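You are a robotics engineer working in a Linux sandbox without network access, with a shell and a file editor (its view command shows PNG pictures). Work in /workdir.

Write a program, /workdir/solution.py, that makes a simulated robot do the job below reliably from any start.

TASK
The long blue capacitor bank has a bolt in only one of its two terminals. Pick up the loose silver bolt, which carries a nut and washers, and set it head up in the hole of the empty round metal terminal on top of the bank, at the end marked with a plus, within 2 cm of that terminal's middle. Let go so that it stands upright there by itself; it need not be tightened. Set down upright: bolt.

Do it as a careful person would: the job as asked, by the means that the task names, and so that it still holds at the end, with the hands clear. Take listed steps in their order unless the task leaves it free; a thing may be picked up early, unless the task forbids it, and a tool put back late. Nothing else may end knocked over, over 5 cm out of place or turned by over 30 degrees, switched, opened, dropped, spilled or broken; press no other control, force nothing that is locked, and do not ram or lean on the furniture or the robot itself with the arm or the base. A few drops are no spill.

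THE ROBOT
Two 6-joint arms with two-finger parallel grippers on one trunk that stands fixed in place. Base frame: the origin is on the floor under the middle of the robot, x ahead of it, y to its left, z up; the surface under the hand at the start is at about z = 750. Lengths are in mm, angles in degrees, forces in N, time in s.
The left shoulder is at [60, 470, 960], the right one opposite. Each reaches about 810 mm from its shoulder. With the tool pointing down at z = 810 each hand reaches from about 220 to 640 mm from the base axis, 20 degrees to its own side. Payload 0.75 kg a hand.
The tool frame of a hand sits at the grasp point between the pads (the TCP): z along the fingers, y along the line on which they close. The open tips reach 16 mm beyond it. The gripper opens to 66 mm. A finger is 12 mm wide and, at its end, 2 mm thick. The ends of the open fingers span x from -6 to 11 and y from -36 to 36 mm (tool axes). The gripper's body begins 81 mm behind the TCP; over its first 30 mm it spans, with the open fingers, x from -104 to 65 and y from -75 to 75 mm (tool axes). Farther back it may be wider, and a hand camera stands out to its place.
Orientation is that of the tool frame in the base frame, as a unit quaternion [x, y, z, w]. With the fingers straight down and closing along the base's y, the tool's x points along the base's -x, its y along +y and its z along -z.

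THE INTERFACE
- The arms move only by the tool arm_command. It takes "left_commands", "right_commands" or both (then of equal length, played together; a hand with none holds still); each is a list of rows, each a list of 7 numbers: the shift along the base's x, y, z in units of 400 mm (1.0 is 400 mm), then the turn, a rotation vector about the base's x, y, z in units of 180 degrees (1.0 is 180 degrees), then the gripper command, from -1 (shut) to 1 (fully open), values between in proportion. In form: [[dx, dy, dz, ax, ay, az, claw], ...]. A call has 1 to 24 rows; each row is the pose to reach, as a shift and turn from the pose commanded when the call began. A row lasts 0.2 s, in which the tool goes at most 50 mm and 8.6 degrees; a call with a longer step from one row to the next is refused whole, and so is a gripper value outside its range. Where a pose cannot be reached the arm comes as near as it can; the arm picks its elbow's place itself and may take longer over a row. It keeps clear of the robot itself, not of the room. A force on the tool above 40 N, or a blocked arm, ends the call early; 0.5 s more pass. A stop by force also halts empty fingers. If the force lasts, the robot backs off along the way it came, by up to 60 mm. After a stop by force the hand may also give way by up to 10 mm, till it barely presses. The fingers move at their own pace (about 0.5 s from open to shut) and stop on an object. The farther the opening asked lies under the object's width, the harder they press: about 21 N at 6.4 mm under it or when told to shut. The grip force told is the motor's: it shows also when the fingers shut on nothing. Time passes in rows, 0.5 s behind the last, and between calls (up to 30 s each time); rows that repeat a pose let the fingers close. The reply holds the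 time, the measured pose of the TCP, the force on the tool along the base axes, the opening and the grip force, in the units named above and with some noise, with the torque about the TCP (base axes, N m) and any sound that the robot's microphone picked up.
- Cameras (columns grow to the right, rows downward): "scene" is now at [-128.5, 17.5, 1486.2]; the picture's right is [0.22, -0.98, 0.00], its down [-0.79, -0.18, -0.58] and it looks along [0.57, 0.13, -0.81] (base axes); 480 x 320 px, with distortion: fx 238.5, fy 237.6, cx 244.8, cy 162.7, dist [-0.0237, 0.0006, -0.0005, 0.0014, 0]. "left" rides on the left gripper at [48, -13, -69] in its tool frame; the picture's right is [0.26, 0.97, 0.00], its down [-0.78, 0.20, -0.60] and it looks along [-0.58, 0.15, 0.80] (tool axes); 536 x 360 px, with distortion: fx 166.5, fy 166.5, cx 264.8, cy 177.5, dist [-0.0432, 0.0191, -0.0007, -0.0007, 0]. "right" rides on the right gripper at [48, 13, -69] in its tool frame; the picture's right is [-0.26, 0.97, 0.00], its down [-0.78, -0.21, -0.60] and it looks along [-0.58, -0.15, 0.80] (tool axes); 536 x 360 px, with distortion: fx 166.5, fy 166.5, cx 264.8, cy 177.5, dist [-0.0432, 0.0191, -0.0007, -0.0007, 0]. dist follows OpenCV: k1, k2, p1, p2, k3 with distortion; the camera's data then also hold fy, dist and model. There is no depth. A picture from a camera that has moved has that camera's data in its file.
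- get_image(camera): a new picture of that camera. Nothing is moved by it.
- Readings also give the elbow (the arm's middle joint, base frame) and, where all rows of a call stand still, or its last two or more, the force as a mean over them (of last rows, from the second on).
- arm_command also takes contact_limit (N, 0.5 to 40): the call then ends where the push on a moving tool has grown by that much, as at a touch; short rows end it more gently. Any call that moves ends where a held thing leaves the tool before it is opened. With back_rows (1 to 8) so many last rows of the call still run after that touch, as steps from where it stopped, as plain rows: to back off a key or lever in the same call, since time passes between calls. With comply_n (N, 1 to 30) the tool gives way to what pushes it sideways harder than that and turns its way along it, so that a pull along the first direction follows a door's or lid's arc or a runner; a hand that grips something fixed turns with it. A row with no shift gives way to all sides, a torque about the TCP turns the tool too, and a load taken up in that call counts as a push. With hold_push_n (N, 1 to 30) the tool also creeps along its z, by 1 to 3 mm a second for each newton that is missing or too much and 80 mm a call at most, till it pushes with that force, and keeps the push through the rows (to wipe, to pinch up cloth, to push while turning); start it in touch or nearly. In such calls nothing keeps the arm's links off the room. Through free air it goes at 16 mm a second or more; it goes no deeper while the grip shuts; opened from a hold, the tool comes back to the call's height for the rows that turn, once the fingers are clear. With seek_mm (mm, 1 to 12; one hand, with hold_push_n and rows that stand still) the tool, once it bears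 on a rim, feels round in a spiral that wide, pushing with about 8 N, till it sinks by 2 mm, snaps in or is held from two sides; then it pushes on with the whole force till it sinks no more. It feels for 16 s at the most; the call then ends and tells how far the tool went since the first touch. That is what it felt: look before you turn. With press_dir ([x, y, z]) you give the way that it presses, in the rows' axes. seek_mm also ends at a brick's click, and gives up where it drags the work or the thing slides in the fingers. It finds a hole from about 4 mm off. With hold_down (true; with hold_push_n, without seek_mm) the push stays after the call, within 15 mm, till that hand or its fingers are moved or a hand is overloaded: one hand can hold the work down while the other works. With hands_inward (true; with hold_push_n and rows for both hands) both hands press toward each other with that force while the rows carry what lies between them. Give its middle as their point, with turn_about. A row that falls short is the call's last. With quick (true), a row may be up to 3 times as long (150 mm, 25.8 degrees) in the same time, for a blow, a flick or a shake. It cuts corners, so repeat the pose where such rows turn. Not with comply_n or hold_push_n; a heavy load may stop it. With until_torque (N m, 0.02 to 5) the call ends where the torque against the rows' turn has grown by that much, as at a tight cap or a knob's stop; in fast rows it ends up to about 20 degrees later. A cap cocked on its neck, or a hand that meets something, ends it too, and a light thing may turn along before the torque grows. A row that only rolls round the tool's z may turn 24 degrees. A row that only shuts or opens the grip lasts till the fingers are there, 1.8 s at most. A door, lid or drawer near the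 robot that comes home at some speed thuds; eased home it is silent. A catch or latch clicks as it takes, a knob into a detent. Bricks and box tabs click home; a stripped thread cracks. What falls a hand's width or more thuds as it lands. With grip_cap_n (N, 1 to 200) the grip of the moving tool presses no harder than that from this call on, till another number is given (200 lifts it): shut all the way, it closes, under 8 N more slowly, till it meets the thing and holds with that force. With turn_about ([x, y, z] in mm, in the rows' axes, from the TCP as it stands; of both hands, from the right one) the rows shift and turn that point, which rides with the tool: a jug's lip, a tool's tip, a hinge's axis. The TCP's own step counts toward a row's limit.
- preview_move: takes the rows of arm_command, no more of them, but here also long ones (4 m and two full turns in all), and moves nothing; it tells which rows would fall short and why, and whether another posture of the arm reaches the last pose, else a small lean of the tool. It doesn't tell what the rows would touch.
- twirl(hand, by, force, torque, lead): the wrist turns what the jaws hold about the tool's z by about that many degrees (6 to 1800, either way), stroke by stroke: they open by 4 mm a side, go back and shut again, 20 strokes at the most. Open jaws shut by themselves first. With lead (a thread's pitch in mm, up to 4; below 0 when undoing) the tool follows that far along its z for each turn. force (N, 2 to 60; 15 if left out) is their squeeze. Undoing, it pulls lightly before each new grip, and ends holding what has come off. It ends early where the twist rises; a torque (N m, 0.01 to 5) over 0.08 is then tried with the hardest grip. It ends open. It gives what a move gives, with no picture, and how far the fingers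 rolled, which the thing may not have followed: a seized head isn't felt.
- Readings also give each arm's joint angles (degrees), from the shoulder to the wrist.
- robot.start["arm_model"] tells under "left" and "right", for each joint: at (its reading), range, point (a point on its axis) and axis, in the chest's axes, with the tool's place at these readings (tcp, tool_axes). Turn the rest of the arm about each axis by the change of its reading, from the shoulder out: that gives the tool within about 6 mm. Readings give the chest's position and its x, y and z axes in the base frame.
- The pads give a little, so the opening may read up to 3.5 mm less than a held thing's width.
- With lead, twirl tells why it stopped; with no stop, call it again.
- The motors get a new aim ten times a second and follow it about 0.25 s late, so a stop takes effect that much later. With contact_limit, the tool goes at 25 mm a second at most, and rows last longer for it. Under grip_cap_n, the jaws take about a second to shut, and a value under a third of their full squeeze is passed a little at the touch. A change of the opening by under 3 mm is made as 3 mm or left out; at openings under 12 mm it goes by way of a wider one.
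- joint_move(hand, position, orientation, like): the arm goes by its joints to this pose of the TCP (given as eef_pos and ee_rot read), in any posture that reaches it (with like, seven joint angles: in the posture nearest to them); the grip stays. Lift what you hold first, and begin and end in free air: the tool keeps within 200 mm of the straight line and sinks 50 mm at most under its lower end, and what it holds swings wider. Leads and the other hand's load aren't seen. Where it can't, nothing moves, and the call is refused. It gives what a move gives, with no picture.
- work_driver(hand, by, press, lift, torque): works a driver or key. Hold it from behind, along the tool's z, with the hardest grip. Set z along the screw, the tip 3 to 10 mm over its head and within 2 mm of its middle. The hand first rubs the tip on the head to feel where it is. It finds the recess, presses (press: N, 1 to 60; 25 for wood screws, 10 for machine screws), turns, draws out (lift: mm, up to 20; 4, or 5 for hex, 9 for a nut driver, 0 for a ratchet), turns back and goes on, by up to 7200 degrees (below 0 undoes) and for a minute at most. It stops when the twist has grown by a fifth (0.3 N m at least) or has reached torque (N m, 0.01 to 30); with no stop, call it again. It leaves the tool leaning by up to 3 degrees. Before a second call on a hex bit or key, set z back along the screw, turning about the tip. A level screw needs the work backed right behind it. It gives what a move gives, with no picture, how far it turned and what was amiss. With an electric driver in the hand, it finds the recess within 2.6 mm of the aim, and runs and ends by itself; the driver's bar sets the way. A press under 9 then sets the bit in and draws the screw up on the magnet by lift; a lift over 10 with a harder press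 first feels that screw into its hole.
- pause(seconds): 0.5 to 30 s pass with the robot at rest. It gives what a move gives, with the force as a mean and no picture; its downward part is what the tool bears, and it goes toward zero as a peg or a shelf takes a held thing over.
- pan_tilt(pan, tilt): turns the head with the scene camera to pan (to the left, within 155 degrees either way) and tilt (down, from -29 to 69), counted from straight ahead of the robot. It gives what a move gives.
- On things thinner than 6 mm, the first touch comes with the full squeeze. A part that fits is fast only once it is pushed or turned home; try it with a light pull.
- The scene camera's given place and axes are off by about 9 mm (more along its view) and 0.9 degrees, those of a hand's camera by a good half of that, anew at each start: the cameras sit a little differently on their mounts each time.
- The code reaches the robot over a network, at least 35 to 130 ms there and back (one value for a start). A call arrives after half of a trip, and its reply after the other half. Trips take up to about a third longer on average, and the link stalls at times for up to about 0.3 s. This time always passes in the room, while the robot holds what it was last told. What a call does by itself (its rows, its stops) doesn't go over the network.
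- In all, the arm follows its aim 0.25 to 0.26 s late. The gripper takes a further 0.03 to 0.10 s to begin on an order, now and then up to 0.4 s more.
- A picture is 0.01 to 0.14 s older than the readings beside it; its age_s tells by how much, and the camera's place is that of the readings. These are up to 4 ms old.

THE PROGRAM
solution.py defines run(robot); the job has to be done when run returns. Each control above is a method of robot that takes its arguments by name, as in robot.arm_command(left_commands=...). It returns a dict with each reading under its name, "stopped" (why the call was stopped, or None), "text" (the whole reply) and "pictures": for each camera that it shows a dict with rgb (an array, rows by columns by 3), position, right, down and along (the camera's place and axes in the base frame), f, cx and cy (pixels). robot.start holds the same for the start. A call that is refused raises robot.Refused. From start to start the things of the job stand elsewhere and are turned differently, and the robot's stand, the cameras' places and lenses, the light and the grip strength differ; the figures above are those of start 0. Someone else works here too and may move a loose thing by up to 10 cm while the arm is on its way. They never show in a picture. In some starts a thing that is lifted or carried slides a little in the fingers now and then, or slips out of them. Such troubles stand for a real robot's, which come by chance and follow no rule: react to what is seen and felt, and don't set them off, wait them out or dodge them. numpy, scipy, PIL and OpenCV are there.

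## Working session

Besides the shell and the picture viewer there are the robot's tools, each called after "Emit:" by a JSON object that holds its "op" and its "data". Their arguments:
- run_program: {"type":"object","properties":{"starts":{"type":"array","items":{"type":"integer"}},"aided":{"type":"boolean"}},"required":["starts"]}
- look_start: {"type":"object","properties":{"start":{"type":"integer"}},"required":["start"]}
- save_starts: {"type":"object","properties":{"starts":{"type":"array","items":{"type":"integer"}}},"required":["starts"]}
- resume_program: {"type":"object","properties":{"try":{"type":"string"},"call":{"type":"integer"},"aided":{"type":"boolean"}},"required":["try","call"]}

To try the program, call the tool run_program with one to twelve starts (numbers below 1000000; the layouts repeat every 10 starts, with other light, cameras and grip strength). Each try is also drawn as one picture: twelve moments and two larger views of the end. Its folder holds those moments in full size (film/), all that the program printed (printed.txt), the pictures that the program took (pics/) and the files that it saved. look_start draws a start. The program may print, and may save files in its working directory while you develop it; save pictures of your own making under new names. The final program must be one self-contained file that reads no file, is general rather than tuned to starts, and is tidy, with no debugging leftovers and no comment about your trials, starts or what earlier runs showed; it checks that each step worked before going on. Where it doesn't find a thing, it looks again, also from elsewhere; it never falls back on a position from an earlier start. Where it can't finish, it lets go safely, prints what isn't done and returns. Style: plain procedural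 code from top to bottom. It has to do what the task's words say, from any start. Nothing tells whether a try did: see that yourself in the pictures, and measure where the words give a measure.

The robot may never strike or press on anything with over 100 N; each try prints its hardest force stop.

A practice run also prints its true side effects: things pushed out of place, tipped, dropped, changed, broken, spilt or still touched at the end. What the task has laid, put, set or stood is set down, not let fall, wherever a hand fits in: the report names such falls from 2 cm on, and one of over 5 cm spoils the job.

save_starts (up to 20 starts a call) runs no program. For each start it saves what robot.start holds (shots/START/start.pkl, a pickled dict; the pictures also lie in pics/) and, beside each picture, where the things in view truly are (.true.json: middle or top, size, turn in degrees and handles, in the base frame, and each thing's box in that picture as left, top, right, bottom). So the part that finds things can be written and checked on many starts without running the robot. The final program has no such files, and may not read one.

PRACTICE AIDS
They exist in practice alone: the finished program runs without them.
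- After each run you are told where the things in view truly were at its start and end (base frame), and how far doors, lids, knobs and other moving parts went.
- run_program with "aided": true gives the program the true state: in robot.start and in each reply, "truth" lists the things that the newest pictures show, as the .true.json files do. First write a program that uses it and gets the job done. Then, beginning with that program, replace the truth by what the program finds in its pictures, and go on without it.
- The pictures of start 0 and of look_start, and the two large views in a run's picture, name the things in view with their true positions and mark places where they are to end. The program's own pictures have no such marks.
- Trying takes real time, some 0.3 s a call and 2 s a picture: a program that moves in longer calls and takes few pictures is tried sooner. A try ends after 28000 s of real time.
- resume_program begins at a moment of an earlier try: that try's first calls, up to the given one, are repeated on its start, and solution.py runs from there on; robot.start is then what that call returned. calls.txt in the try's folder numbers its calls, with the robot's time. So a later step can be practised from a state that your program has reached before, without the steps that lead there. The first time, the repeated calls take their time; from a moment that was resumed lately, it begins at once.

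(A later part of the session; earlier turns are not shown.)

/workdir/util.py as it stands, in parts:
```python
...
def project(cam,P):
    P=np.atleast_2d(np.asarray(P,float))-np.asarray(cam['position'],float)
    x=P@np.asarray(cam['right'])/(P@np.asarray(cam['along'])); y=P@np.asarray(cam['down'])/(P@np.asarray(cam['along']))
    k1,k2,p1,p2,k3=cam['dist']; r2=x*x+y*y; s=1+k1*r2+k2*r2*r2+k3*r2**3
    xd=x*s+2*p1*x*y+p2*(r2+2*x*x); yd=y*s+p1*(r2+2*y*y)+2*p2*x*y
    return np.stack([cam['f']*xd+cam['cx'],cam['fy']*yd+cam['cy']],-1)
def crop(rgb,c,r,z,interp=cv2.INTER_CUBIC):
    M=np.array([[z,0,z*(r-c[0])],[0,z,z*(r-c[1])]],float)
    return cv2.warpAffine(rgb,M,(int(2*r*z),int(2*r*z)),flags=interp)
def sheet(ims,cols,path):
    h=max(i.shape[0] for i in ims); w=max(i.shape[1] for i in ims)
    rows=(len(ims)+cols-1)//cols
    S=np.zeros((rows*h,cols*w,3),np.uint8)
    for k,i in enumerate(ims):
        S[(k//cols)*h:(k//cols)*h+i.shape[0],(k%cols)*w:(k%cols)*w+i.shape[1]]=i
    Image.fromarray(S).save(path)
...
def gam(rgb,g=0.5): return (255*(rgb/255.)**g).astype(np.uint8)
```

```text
truly, at the end (base frame, mm): plus terminal bolt middle [236.0, 2.0, 776.0], turned -88.0 degrees; supercapacitor bank middle [335.0, 49.0, 821.0], turned -82.0 degrees; minus terminal bolt middle [359.0, -117.0, 919.0], turned -82.0 degrees; minus terminal nut middle [359.0, -117.0, 900.0], turned to 90.0 degrees (shut 0.0, open 12470.0); minus spring washer middle [359.0, -117.0, 896.0], slid to 0.3 (shut 0.0, open 44.0); minus terminal washer middle [359.0, -117.0, 894.0], slid to -0.0 (shut 0.0, open 43.0); load resistor middle [380.0, -430.0, 757.0], turned -78.0 degrees; red meter lead middle [468.0, 43.0, 764.0]; red clip lead middle [451.0, 140.0, 758.0]; spanner middle [270.0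, -500.0, 754.0], turned -82.0 degrees; adapter plus wire middle [414.0, 140.0, 754.0]; adapter minus wire middle [430.0, 66.0, 752.0]; black alligator clip lever middle [352.0, -260.0, 756.0], turned to -0.0 degrees (shut 0.0, open 38.0); black meter lead middle [466.0, 22.0, 762.0]; tied hank of adapter cord middle [464.0, 175.0, 758.0], turned -90.0 degrees; black alligator clip middle [359.0, -257.0, 756.0], turned 138.0 degrees
truly, parts that move: minus terminal nut turns from 0 (shut) to 12470 (open) degrees: 90 at the start, 90 to 90 on the way, 90 at the end; minus terminal washer slides from 0 (shut) to 43 (open) mm: -0 at the start, -0 to -0 on the way, -0 at the end; plus terminal washer slides from 0 (shut) to 27 (open) mm: -0.2 at the start, -0.2 to -0.2 on the way, -0.2 at the end; fan rotor turns from 0 (shut) to 360 (open) degrees: -0 at the start, -0 to -0 on the way, -0 at the end; pliers handle turns from 0 (shut) to 34 (open) degrees: 5 at the start, 5 to 5 on the way, 5 at the end; black alligator clip lever turns from 0 (shut) to 38 (open) degrees: -0 at the start, -0 to -0 on the way, -0 at the end; plus terminal nut turns from 0 (shut) to 7862 (open) degrees: 90 at the start, 90 to 90 on the way, 90 at the end; plus spring washer slides from 0 (shut) to 28 (open) mm: 0.3 at the start, 0.3 to 0.3 on the way, 0.3 at the end
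right -> [ 330 -400 1060] err [3.9 3.8 4.9] [-0.5 -0.6 -0.2] None [14.6, -14.0, 0.0, 104.1, 0.7, 90.3, 14.4]
left -> [ 215.   49. 1000.] err [-1.1  6.5  1.2] [-0.5  0.1 -0.3] None [82.1, 10.0, 0.0, 93.6, -30.6, 69.8, 81.4]
left -> [226.   2. 930.] err [-2.4 -0.8 -1.7] [-0.3  0.2  0.4] None [81.8, 24.0, 0.0, 87.2, -32.4, 62.7, 84.9]
left -> [226.   2. 880.] err [-1.3 -3.8  4.4] [0.8 0.1 0.3] None [81.7, 27.6, 0.0, 90.5, -34.7, 56.0, 89.8]
left -> [231.   2. 850.] err [ 0.5  1.2 -1.2] [ 0.4  0.2 -0.2] None [80.9, 30.8, 0.0, 92.8, -37.2, 51.9, 93.4]
left -> [231.   2. 830.] err [0.8 2.3 0.3] [-0.1  0.  -0.2] None [80.7, 32.8, 0.0, 93.2, -37.9, 50.2, 94.7]
left -> [ 226.    2. 1010.] err [  3.4  -5.2 -24.8] [-2.7 -0.4  0.2] None [81.1, 23.3, 0.0, 76.8, -29.3, 74.1, 76.8]
left -> [ 310.  210. 1023.] err [-1.2 -6.3 18.3] [1.2 0.7 0.1] None [62.1, -7.3, 0.0, 107.2, -30.2, 71.3, 80.0]
left -> [310. 210. 973.] err [ 0.2  5.6 10.2] [ 1.6  0.6 -0. ] None [60.7, -6.2, 0.0, 117.5, -32.5, 60.6, 85.4]
left -> [310. 210. 943.] err [ 0.7  1.6 -1.2] [-0.  -0.1 -0.6] None [61.1, -1.0, 0.0, 120.2, -34.8, 56.0, 90.3]
left -> [ 310.  210. 1043.] err [ -1.2   1.7 -16.1] [-2.  -0.6  0.2] None [61.5, -6.1, 0.0, 108.5, -30.2, 71.9, 78.9]
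left -> [ 430  100 1080] err [-5.8  1.8  7.9] [ 0.8 -1.2  0.7] None [55.3, 3.8, 0.0, 95.9, -44.1, 40.3, 59.3]

start 8: the program ran to its end; ended at 21 s after 28 calls; force stops 0; side effects: none; picture: runs/004_start8/film.png
truly, at the start (base frame, mm): plus terminal bolt middle [302.0, -24.0, 776.0], turned 162.0 degrees; supercapacitor bank middle [385.0, 49.0, 821.0], turned -82.0 degrees; minus terminal bolt middle [409.0, -117.0, 919.0], turned -82.0 degrees; minus terminal nut middle [409.0, -117.0, 900.0], turned to 90.0 degrees (shut 0.0, open 12470.0); minus terminal washer middle [409.0, -117.0, 894.0], slid to -0.0 (shut 0.0, open 43.0); plus terminal nut middle [302.0, -24.0, 765.0], turned to 90.0 degrees (shut 0.0, open 7862.0); plus terminal washer middle [302.0, -24.0, 758.0], slid to -0.2 (shut 0.0, open 27.0); pliers handle middle [317.0, -197.0, 756.0], turned to 5.0 degrees (shut 0.0, open 34.0); pliers middle [338.0, -199.0, 756.0], turned 81.0 degrees; fan rotor middle [296.0, 428.0, 858.0], turned to -0.0 degrees (shut 0.0, open 360.0); black alligator clip lever middle [402.0, -260.0, 756.0], turned to -0.0 degrees (shut 0.0, open 38.0); black alligator clip middle [409.0, -257.0, 756.0], turned 138.0 degrees; black banana plug middle [551.0, -68.0, 783.0], turned -97.0 degrees; red banana plug middle [554.0, -49.0, 783.0], turned -97.0 degrees; adapter minus wire middle [480.0, 66.0, 752.0]; black meter lead middle [516.0, 22.0, 762.0]
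truly, at the end (base frame, mm): plus terminal bolt middle [302.0, -24.0, 776.0], turned 162.0 degrees; supercapacitor bank middle [385.0, 49.0, 821.0], turned -82.0 degrees; minus terminal bolt middle [409.0, -117.0, 919.0], turned -82.0 degrees; minus terminal nut middle [409.0, -117.0, 900.0], turned to 90.0 degrees (shut 0.0, open 12470.0); minus spring washer middle [409.0, -117.0, 896.0], slid to 0.3 (shut 0.0, open 44.0); minus terminal washer middle [409.0, -117.0, 894.0], slid to -0.0 (shut 0.0, open 43.0); load resistor middle [430.0, -430.0, 757.0], turned -78.0 degrees; spanner middle [320.0, -500.0, 754.0], turned -82.0 degrees; red meter lead middle [518.0, 43.0, 764.0]; red clip lead middle [501.0, 140.0, 758.0]; black alligator clip lever middle [402.0, -260.0, 756.0], turned to -0.0 degrees (shut 0.0, open 38.0); black meter lead middle [516.0, 22.0, 762.0]; black alligator clip middle [409.0, -257.0, 756.0], turned 138.0 degrees; tied hank of adapter cord middle [514.0, 175.0, 758.0], turned -90.0 degrees; red alligator clip middle [473.0, 225.0, 756.0], turned -15.0 degrees; plus terminal nut middle [302.0, -24.0, 765.0], turned to 90.0 degrees (shut 0.0, open 7862.0)
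truly, parts that move: minus terminal nut turns from 0 (shut) to 12470 (open) degrees: 90 at the start, 90 to 90 on the way, 90 at the end; minus terminal washer slides from 0 (shut) to 43 (open) mm: -0 at the start, -0 to -0 on the way, -0 at the end; plus terminal nut turns from 0 (shut) to 7862 (open) degrees: 90 at the start, 90 to 90 on the way, 90 at the end; plus terminal washer slides from 0 (shut) to 27 (open) mm: -0.2 at the start, -0.2 to -0.2 on the way, -0.2 at the end; pliers handle turns from 0 (shut) to 34 (open) degrees: 5 at the start, 5 to 5 on the way, 5 at the end; fan rotor turns from 0 (shut) to 360 (open) degrees: -0 at the start, -0 to -0 on the way, -0 at the end; black alligator clip lever turns from 0 (shut) to 38 (open) degrees: -0 at the start, -0 to -0 on the way, -0 at the end; minus spring washer slides from 0 (shut) to 44 (open) mm: 0.3 at the start, 0.3 to 0.3 on the way, 0.3 at the end
right -> [ 330 -400 1060] err [3.8 0.8 4.2] [-0.5 -0.6 -0.1] None [14.0, -14.2, 0.0, 104.5, 0.7, 90.1, 13.8]
left -> [ 265.   49. 1000.] err [-0.7  4.7  5.6] [ 0.4 -0.   0.1] None [75.0, 11.5, 0.0, 90.7, -29.3, 66.7, 74.1]
left -> [292. -24. 930.] err [-3.4  1.1 -6.5] [-0.9  0.1  0.4] None [74.7, 31.7, 0.0, 75.3, -30.5, 63.5, 75.6]
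left -> [292. -24. 880.] err [ 1.  -5.8  2.9] [ 0.9  0.3 -0.3] None [74.4, 35.2, 0.0, 77.4, -32.4, 57.2, 80.3]
left -> [297. -24. 850.] err [-0.4  0.9  0.3] [ 0.1 -0.2 -0.1] None [73.8, 37.4, 0.0, 80.0, -33.7, 53.5, 82.2]
left -> [297. -24. 830.] err [0.7 2.6 1.2] [-0.   0.1  0.3] None [73.6, 39.0, 0.0, 81.4, -35.3, 50.8, 83.9]
left -> [ 292.  -24. 1010.] err [  3.8  -1.6 -26.2] [-2.6 -0.7 -0.2] None [74.0, 31.4, 0.0, 63.6, -27.7, 75.4, 68.3]
left -> [ 360.  210. 1023.] err [-3.3 -4.7 16.4] [0.9 0.8 0. ] None [54.9, -2.7, 0.0, 102.5, -29.3, 68.0, 73.4]
left -> [360. 210. 973.] err [-1.  4. 13.] [1.4 0.6 0.1] None [53.5, -1.3, 0.0, 111.4, -31.3, 58.1, 78.0]
left -> [360. 210. 943.] err [ 1.6  2.3 -0.2] [-0.   0.2 -0.2] None [53.6, 3.3, 0.0, 114.6, -34.3, 53.1, 82.6]
left -> [ 360.  210. 1043.] err [  2.1   0.  -19.6] [-2.  -1.   0.1] None [53.9, -0.4, 0.0, 102.4, -29.1, 68.7, 71.8]
left -> [ 430  100 1080] err [-4.9  0.4  8.9] [ 1.1 -1.   0.7] None [55.3, 4.1, 0.0, 95.5, -44.3, 40.1, 59.6]

start 9: the program ran to its end; ended at 21 s after 27 calls; force stops 0; side effects: none; picture: runs/004_start9/film.png
truly, at the start (base frame, mm): plus terminal bolt middle [250.0, 110.0, 776.0], turned 82.0 degrees; supercapacitor bank middle [335.0, 99.0, 821.0], turned -82.0 degrees; glass fuse middle [470.0, -485.0, 753.0], turned -65.0 degrees; load resistor middle [380.0, -380.0, 757.0], turned -78.0 degrees; marker pen middle [370.0, -590.0, 759.0], turned 7.0 degrees; test lamp middle [500.0, -400.0, 771.0], turned -98.0 degrees; ceramic fuse middle [510.0, -497.0, 753.0], turned -105.0 degrees; spanner middle [270.0, -450.0, 754.0], turned -82.0 degrees; hand fan middle [246.0, 478.0, 831.0], turned 51.0 degrees; adapter plus wire middle [369.0, 442.0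, 779.0]; power adapter middle [486.0, 372.0, 791.0], turned -115.0 degrees; pen middle [350.0, -660.0, 755.0], turned -6.0 degrees; red tape marker middle [355.0, 419.0, 776.0], turned -91.0 degrees; round battery middle [600.0, -490.0, 757.0], turned -82.0 degrees; power strip middle [427.0, 424.0, 766.0], turned -115.0 degrees; nine-volt battery middle [632.0, -415.0, 774.0], turned -105.0 degrees
truly, at the end (base frame, mm): plus terminal bolt middle [250.0, 110.0, 776.0], turned 82.0 degrees; supercapacitor bank middle [335.0, 99.0, 821.0], turned -82.0 degrees; minus terminal bolt middle [359.0, -67.0, 919.0], turned -82.0 degrees; minus terminal washer middle [359.0, -67.0, 894.0], slid to -0.0 (shut 0.0, open 43.0); glass fuse middle [470.0, -485.0, 753.0], turned -65.0 degrees; load resistor middle [380.0, -380.0, 757.0], turned -78.0 degrees; marker pen middle [370.0, -590.0, 759.0], turned 7.0 degrees; test lamp middle [500.0, -400.0, 771.0], turned -98.0 degrees; ceramic fuse middle [510.0, -497.0, 753.0], turned -105.0 degrees; spanner middle [270.0, -450.0, 754.0], turned -82.0 degrees; red meter lead middle [468.0, 93.0, 764.0]; black meter lead middle [466.0, 72.0, 762.0]; black banana plug middle [501.0, -18.0, 783.0], turned -97.0 degrees; red clip lead middle [451.0, 190.0, 758.0]; multimeter range dial middle [544.0, -13.0, 784.0], turned to 54.0 degrees (shut 0.0, open 180.0); pen middle [350.0, -660.0, 755.0], turned -6.0 degrees
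truly, parts that move: plus terminal washer slides from 0 (shut) to 27 (open) mm: -0.2 at the start, -0.2 to -0.2 on the way, -0.2 at the end; minus terminal washer slides from 0 (shut) to 43 (open) mm: -0 at the start, -0 to -0 on the way, -0 at the end; plus terminal nut turns from 0 (shut) to 7862 (open) degrees: 90 at the start, 90 to 90 on the way, 90 at the end; minus terminal nut turns from 0 (shut) to 12470 (open) degrees: 90 at the start, 90 to 90 on the way, 90 at the end; pliers handle turns from 0 (shut) to 34 (open) degrees: 5 at the start, 5 to 5 on the way, 5 at the end; plus spring washer slides from 0 (shut) to 28 (open) mm: 0.3 at the start, 0.3 to 0.3 on the way, 0.3 at the end; fan rotor turns from 0 (shut) to 360 (open) degrees: -0 at the start, -0 to -0 on the way, -0 at the end; red alligator clip lever turns from 0 (shut) to 38 (open) degrees: -0 at the start, -0 to -0 on the way, -0 at the end
left -> [ 215.   99. 1000.] err [-0.6  5.9 -0.2] [-1.   0.1 -0.2] None [81.0, 1.6, 0.0, 104.9, -31.1, 67.2, 81.6]
left -> [240. 110. 930.] err [-2.5 -5.8  5.7] [0.9 0.3 0.1] None [77.3, 6.1, 0.0, 112.5, -35.2, 53.4, 86.8]
left -> [240. 110. 880.] err [0.6 0.3 0.4] [ 0.1  0.2 -0. ] None [76.6, 11.6, 0.0, 117.4, -40.4, 45.6, 94.2]
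left -> [245. 110. 850.] err [ 0.  -0.5  0.5] [-0.   0.3 -0. ] None [76.0, 15.9, 0.0, 118.4, -43.8, 41.5, 98.4]
left -> [245. 110. 830.] err [ 0.1 -0.3 -0.5] [ 0.1  0.1 -0. ] None [75.9, 18.7, 0.0, 119.3, -47.0, 38.7, 102.5]
left -> [ 240.  110. 1010.] err [  1.8   2.2 -19.3] [-2.3 -0.8  0.5] None [76.0, 2.3, 0.0, 105.4, -30.0, 64.6, 76.2]
left -> [ 310.  260. 1023.] err [-0.5 -6.9 10.6] [ 1.1  0.6 -0. ] None [57.1, -14.8, 0.0, 116.2, -29.7, 67.7, 76.2]
left -> [310. 260. 973.] err [-1.1  3.8 10.1] [ 1.   0.6 -0.2] None [56.0, -13.6, 0.0, 125.2, -32.2, 58.6, 81.2]
left -> [310. 260. 943.] err [ 0.7  2.5 -0.7] [-0.1  0.1 -0.5] None [56.0, -8.9, 0.0, 128.9, -35.2, 52.7, 86.4]
left -> [ 310.  260. 1043.] err [  0.3   0.8 -15.1] [-1.9 -1.   0.1] None [56.3, -13.9, 0.0, 116.1, -29.4, 69.5, 74.1]
left -> [ 430  100 1080] err [-2.4  0.3  4.8] [ 1.3 -1.   0.9] None [55.0, 4.3, 0.0, 96.0, -44.6, 39.1, 59.9]
```

```bash
cd /workdir; cat >> util.py <<'E'
def load(run):
    return pickle.load(open(f'runs/{run}/log.pkl','rb'))
def tag(log,t): return [e for e in log if e[0]==t][0]
E
cat > z.py <<'E'
from util import *
L=load('004_start4')
sheet([tag(L,t)[1]['rgb'] for t in ['far','b930','b830','t130','t50','f66','f40','f18','f0']],3,'z.png')
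ims=[]
for t,r,z in (('b930',32,5),('b830',53.3,3),('t50',53.3,3)):
  for i in range(10):
    L=load(f'004_start{i}'); e=tag(L,t); c=e[1]
    P=e[3]['plus terminal bolt']['centre'] if t[0]=='b' else np.array(e[3]['supercapacitor bank']['centre'])+[-25,161,72]
    ims.append(crop(c['rgb'],project(c,P)[0],r,z*0.9))
sheet(ims,5,'z2.png')
E
python3 z.py
```

```text
(no output)
```

View /workdir/z.png

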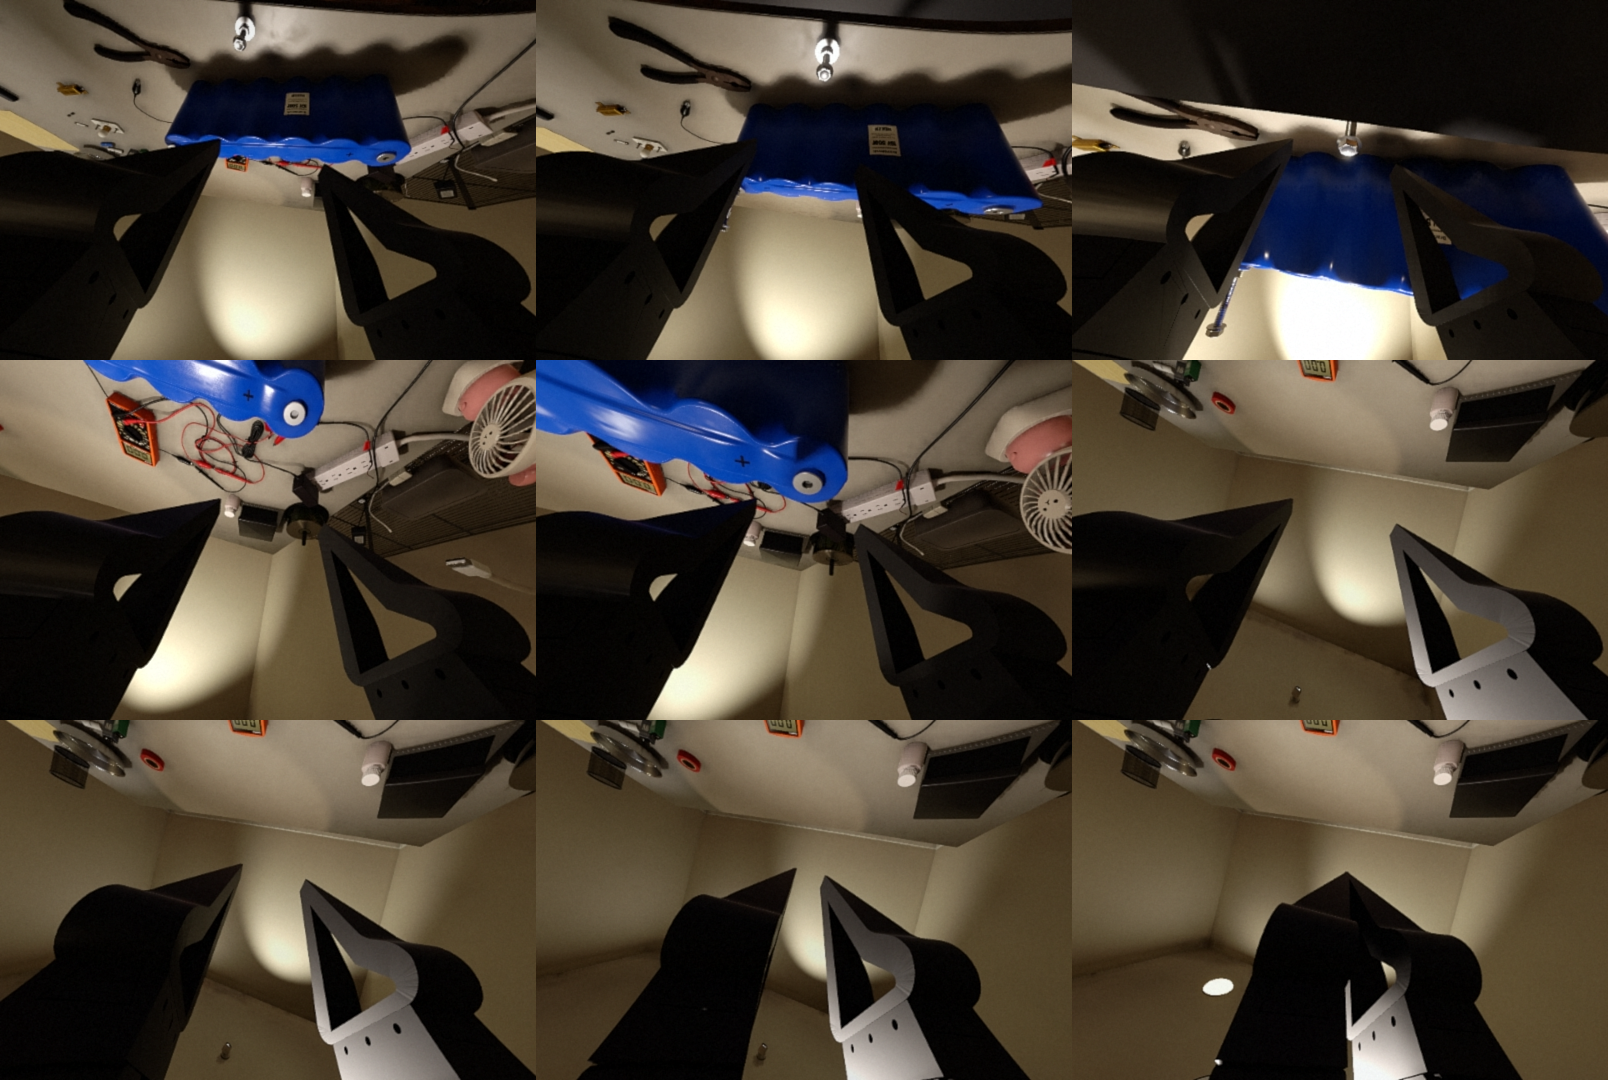

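View /workdir/z2.png

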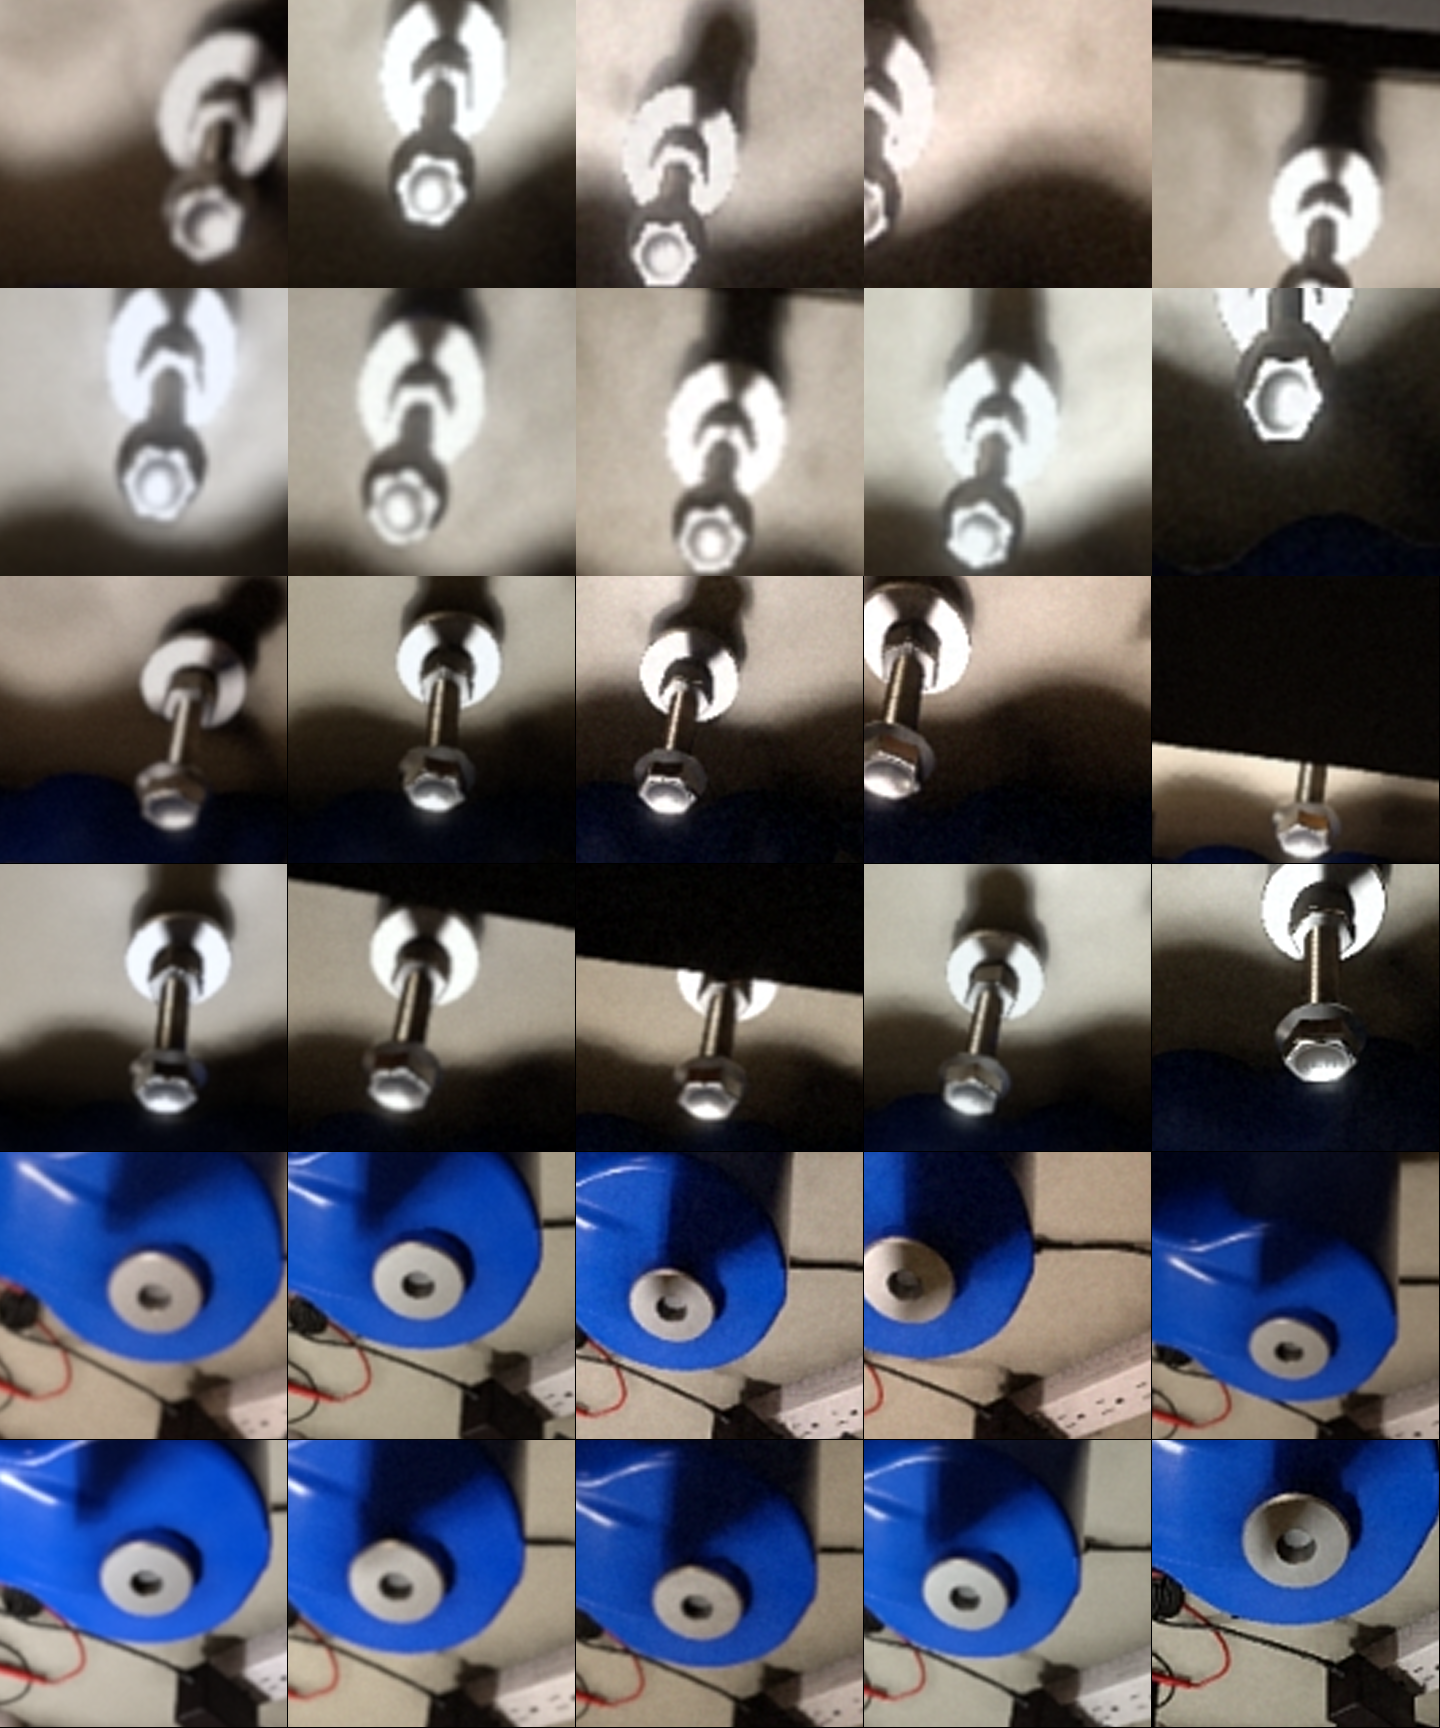

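```bash
cd /workdir; cat > z.py <<'E'
from util import *
ims=[]
for i in (9,2):
  L=load(f'004_start{i}')
  for t in ('f66','f40'):
    e=tag(L,t); print(e[2]['left_opening'])
    M=np.array([[4,0,-4*180+1.5],[0,4,-4*125+1.5]],float); ims.append(cv2.warpAffine(gam(e[1]['rgb'],0.45),M,(800,400),flags=cv2.INTER_CUBIC))
sheet(ims,2,'z.png')
print([tag(L,t)[2]['left_opening'] for t in ('f66','f40','f18','f0')])
E
python3 z.py
```

```text
66.0
40.0
65.9
40.1
[65.9, 40.1, 18.1, 0.0]
```

View /workdir/z.png

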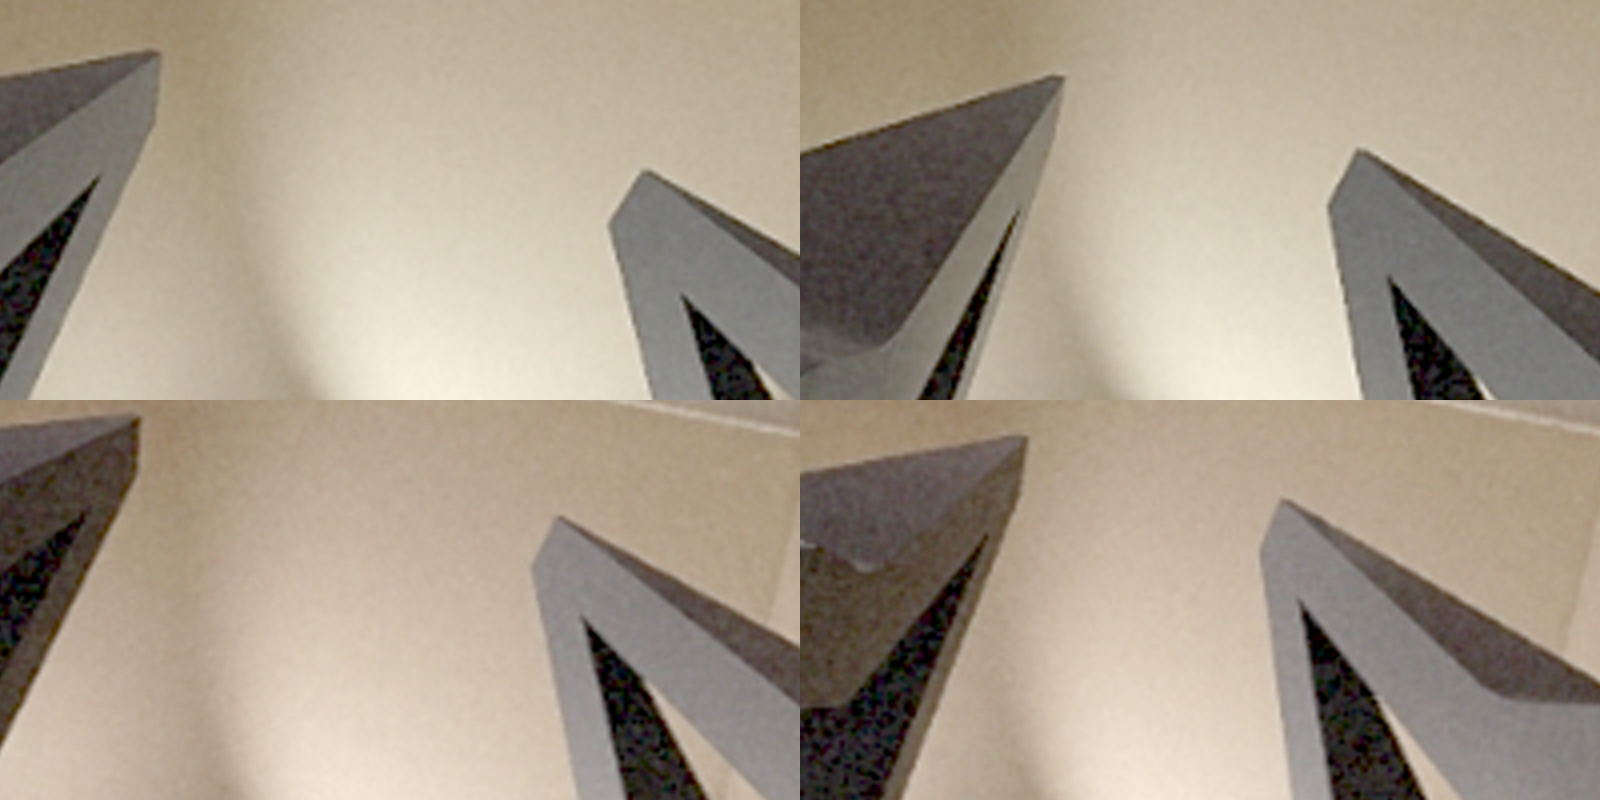

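```bash
cd /workdir; cat > edges.py <<'E'
import cv2
import numpy as np
from scipy.optimize import least_squares
from scipy.spatial.transform import Rotation


def project(cam, points):
    rel = np.asarray(points, float) - cam["position"]
    depth = np.maximum(rel @ cam["along"], 1.0)
    x, y = rel @ cam["right"] / depth, rel @ cam["down"] / depth
    k1, k2, p1, p2, k3 = cam["dist"]
    r2 = np.minimum(x * x + y * y, 4.0)
    radial = 1 + r2 * (k1 + r2 * (k2 + r2 * k3))
    u = x * radial + 2 * p1 * x * y + p2 * (r2 + 2 * x * x)
    v = y * radial + p1 * (r2 + 2 * y * y) + 2 * p2 * x * y
    return np.stack([cam["f"] * u + cam["cx"], cam["fy"] * v + cam["cy"]], -1)


def sample(image, pixels):
    flat = pixels.reshape(-1, 2).astype(np.float32)
    pad = -len(flat) % 1024
    grid = np.pad(flat, ((0, pad), (0, 0))).reshape(-1, 1024, 2)
    values = cv2.remap(image, grid, None, cv2.INTER_LINEAR, borderMode=cv2.BORDER_CONSTANT)
    return values.reshape(len(flat) + pad, -1)[:len(flat)].reshape(pixels.shape[:-1] + image.shape[2:])


def gradient(channel, blur):
    smooth = cv2.GaussianBlur(channel.astype(np.float32), (0, 0), blur)
    return np.dstack([cv2.Scharr(smooth, cv2.CV_32F, 1, 0), cv2.Scharr(smooth, cv2.CV_32F, 0, 1)]) / 32


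def outline_pixels(cam, points, tangents, inner):
    """pixels and unit normals pointing to the side of the inner points"""
    pixels = project(cam, points)
    run = project(cam, points + 0.1 * tangents) - pixels
    normals = np.stack([-run[..., 1], run[..., 0]], -1) / (np.linalg.norm(run, axis=-1, keepdims=True) + 1e-9)
    side = np.sign(((project(cam, inner) - pixels) * normals).sum(-1, keepdims=True))
    return pixels, normals * side


def nearest_edges(grad, pixels, normals, signs, reach):
    steps = np.arange(-reach, reach + 0.01, 0.25)
    g = sample(grad, pixels[:, None] + steps[:, None] * normals[:, None])
    across = (g * normals[:, None]).sum(-1)
    strength = np.where(signs[:, None] == 0, np.abs(across), across * signs[:, None])
    strength = np.maximum(strength, 0) * across ** 2 / ((g * g).sum(-1) + 1e-6)
    best = strength.argmax(1)
    peak = strength.max(1)
    w = np.maximum(strength - 0.7 * peak[:, None], 0) * (np.abs(steps - steps[best][:, None]) < 1.6)
    shift = (w * steps).sum(1) / (w.sum(1) + 1e-9)
    peak[(best == 0) | (best == len(steps) - 1)] = 0
    return pixels + shift[:, None] * normals, peak
E
cat > fba.py <<'E'
from edges import *
import util, pickle
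np.set_printoptions(precision=2,suppress=True,linewidth=200)
# nominal mount
P=[];A=[]
for i in range(20):
    s=pickle.load(open(f'shots/{i}/start.pkl','rb')); c=s['pictures']['left']; Rt=Rotation.from_quat(s['left_ee_rot']).as_matrix()
    P.append(Rt.T@(c['position']-s['left_eef_pos'])); A.append(Rt.T@np.stack([c['right'],c['down'],c['along']],1))
P0=np.mean(P,0); A0=Rotation.from_matrix(A).mean().as_matrix(); print(P0,np.round(A0,4).tolist())
def mount(c,q):
    A=Rotation.from_rotvec(q[3:],degrees=True).as_matrix()@A0
    return dict(c,position=P0+q[:3],right=A[:,0],down=A[:,1],along=A[:,2])
def model(g,o):
    xa,sa,xb,yb,sbx,sby,ya,say=g
    pts=[];tan=[];inn=[]
    for s in (-1,1):
        m=np.array([1,s,1.]); off=np.array([0,s*o/2,0])
        for a,b,n in (([xa+2*sa,ya+2*say,14],[xa+38*sa,ya+38*say,-22],18),([xb+2*sbx,yb+2*sby,14],[xb+22*sbx,yb+22*sby,-6],14),([xa+2,ya,16],[xb-2,ya,16],5)):
            a=np.array(a)*m+off;b=np.array(b)*m+off
            p=a+np.linspace(0,1,n)[:,None]*(b-a); pts.append(p); tan.append(np.tile((b-a)/np.linalg.norm(b-a),(n,1))); inn.append(np.tile(np.array([0,3,0])*m+off,(n,1)))
    return np.vstack(pts),np.vstack(tan),np.vstack(inn)
g=np.array([-6,-0.2,6,0.5,0.2,0.35,0,0])
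D=[]
for i in range(10):
    L=util.load(f'004_start{i}')
    D.append([(util.tag(L,t)[1],util.tag(L,t)[2]['left_opening']) for t in ('f66','f40')])
G=[[gradient(c['rgb'].mean(2),0.8) for c,o in d] for d in D]
Q=np.zeros((10,6))
grid=np.stack(np.meshgrid(*[np.arange(-16,17,1.5)]*3,indexing='ij'),-1).reshape(-1,3)
for i,d in enumerate(D):
    sc=0
    for c,o in d:
        gr=gradient(c['rgb'].mean(2),2); gr/=np.linalg.norm(gr,axis=2,keepdims=True)+2
        p,t,n=model(g,o); px,nr=outline_pixels(mount(c,np.zeros(6)),p-grid[:,None],t,n-grid[:,None])
        sc=sc-(sample(gr,px)*nr).sum(-1).mean(-1)
    Q[i,:3]=grid[sc.argmax()]; print(i,Q[i,:3],sc.max())
for reach in (8,6,4,3,2,2):
    obs=[]
    for i,d in enumerate(D):
        for k,(c,o) in enumerate(d):
            px,nr=outline_pixels(mount(c,Q[i]),*model(g,o))
            e,pk=nearest_edges(G[i][k],px,nr,-np.ones(len(px)),reach); obs.append((i,c,o,e,nr,pk/(pk+3)))
    def res(x):
        g=x[:8];Q=x[8:].reshape(10,6); r=[]
        for i,c,o,e,nr,w in obs: r.append(w*((project(mount(c,Q[i]),model(g,o)[0])-e)*nr).sum(1))
        return np.concatenate(r+[(Q/[5,5,5,.5,.5,.5]).ravel()*0.3,[(g[0]+g[2])*10,g[6]*0.3,g[7]*3]])
    s=least_squares(res,np.r_[g,Q.ravel()],loss='soft_l1',f_scale=0.5); g=s.x[:8];Q=s.x[8:].reshape(10,6)
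    print(reach,np.round(g,3).tolist(),np.sqrt(np.mean(s.fun**2)))
print(Q,Q.mean(0))
pickle.dump((P0,A0,g,Q),open('fba.pkl','wb'))
ims=[]
for i in (9,2,0,4):
    c,o=D[i][0]; M=np.array([[3,0,-3*140+1],[0,3,-3*110+1]],float); im=cv2.warpAffine(util.gam(c['rgb']),M,(780,420),flags=cv2.INTER_CUBIC)
    for u in project(mount(c,Q[i]),model(g,o)[0]): cv2.circle(im,(int(3*(u[0]-140)+1.5),int(3*(u[1]-110)+1.5)),1,(0,255,0),-1)
    ims.append(im)
util.sheet(ims,2,'z.png')
E
time python3 fba.py
```

```text
[ 47.61 -12.57 -69.47] [[0.2561, -0.7758, -0.5767], [0.9667, 0.2052, 0.1531], [-0.0004, -0.5967, 0.8025]]
0 [-10.   2.   8.] 1.6406782187745002
1 [-5.5  3.5  0.5] 1.71719184878366
2 [-2.5 -1.  -7. ] 1.5833039872004113
3 [ 0.5  5.  -1. ] 1.6609905895739943
4 [ 0.5 -4.  -1. ] 1.6339155803472103
5 [-4.   2.   6.5] 1.717942553300203
6 [-5.5  3.5  6.5] 1.6767909667702219
7 [-2.5  0.5  2. ] 1.65234149834792
8 [-2.5  6.5 -4. ] 1.666831851929469
9 [-5.5 -7.   9.5] 1.5318476693394847
8 [-4.94, -0.349, 4.941, 1.527, 0.2, 0.434, 0.071, 0.093] 0.19937148650349204
6 [-4.889, -0.36, 4.889, 1.885, 0.198, 0.446, -0.02, 0.101] 0.20216967326947927
4 [-4.883, -0.361, 4.883, 1.929, 0.199, 0.443, -0.02, 0.102] 0.19739860268203327
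3 [-4.884, -0.361, 4.884, 1.924, 0.199, 0.443, -0.02, 0.102] 0.19651544086401843
2 [-4.88, -0.361, 4.881, 1.894, 0.198, 0.448, -0.048, 0.102] 0.10145532323290879
2 [-4.878, -0.361, 4.878, 1.913, 0.198, 0.447, -0.046, 0.102] 0.10251689394472434
[[-8.57  1.07  5.28 -0.04 -0.69  0.3 ]
 [-5.23  3.21 -1.58 -0.09  0.14 -0.02]
 [-1.18 -1.36 -9.17 -0.28 -0.26  0.35]
 [ 0.75  3.86 -4.25 -0.23  0.61 -0.34]
 [ 2.42 -4.84 -5.91  0.36 -0.04  0.3 ]
 [-2.85  1.11  3.26 -0.3  -0.01 -0.14]
 [-4.12  2.98  3.97  0.19 -0.34  0.02]
 [-1.88 -0.27 -0.37  0.1   0.21 -0.09]
 [-2.17  5.55 -6.44 -0.13  0.19 -0.22]
 [-4.63 -7.58  8.44  0.04 -0.28  0.07]] [-2.75  0.37 -0.68 -0.04 -0.05  0.02]
real	0m14.065s
user	0m18.152s
sys	0m0.308s
```

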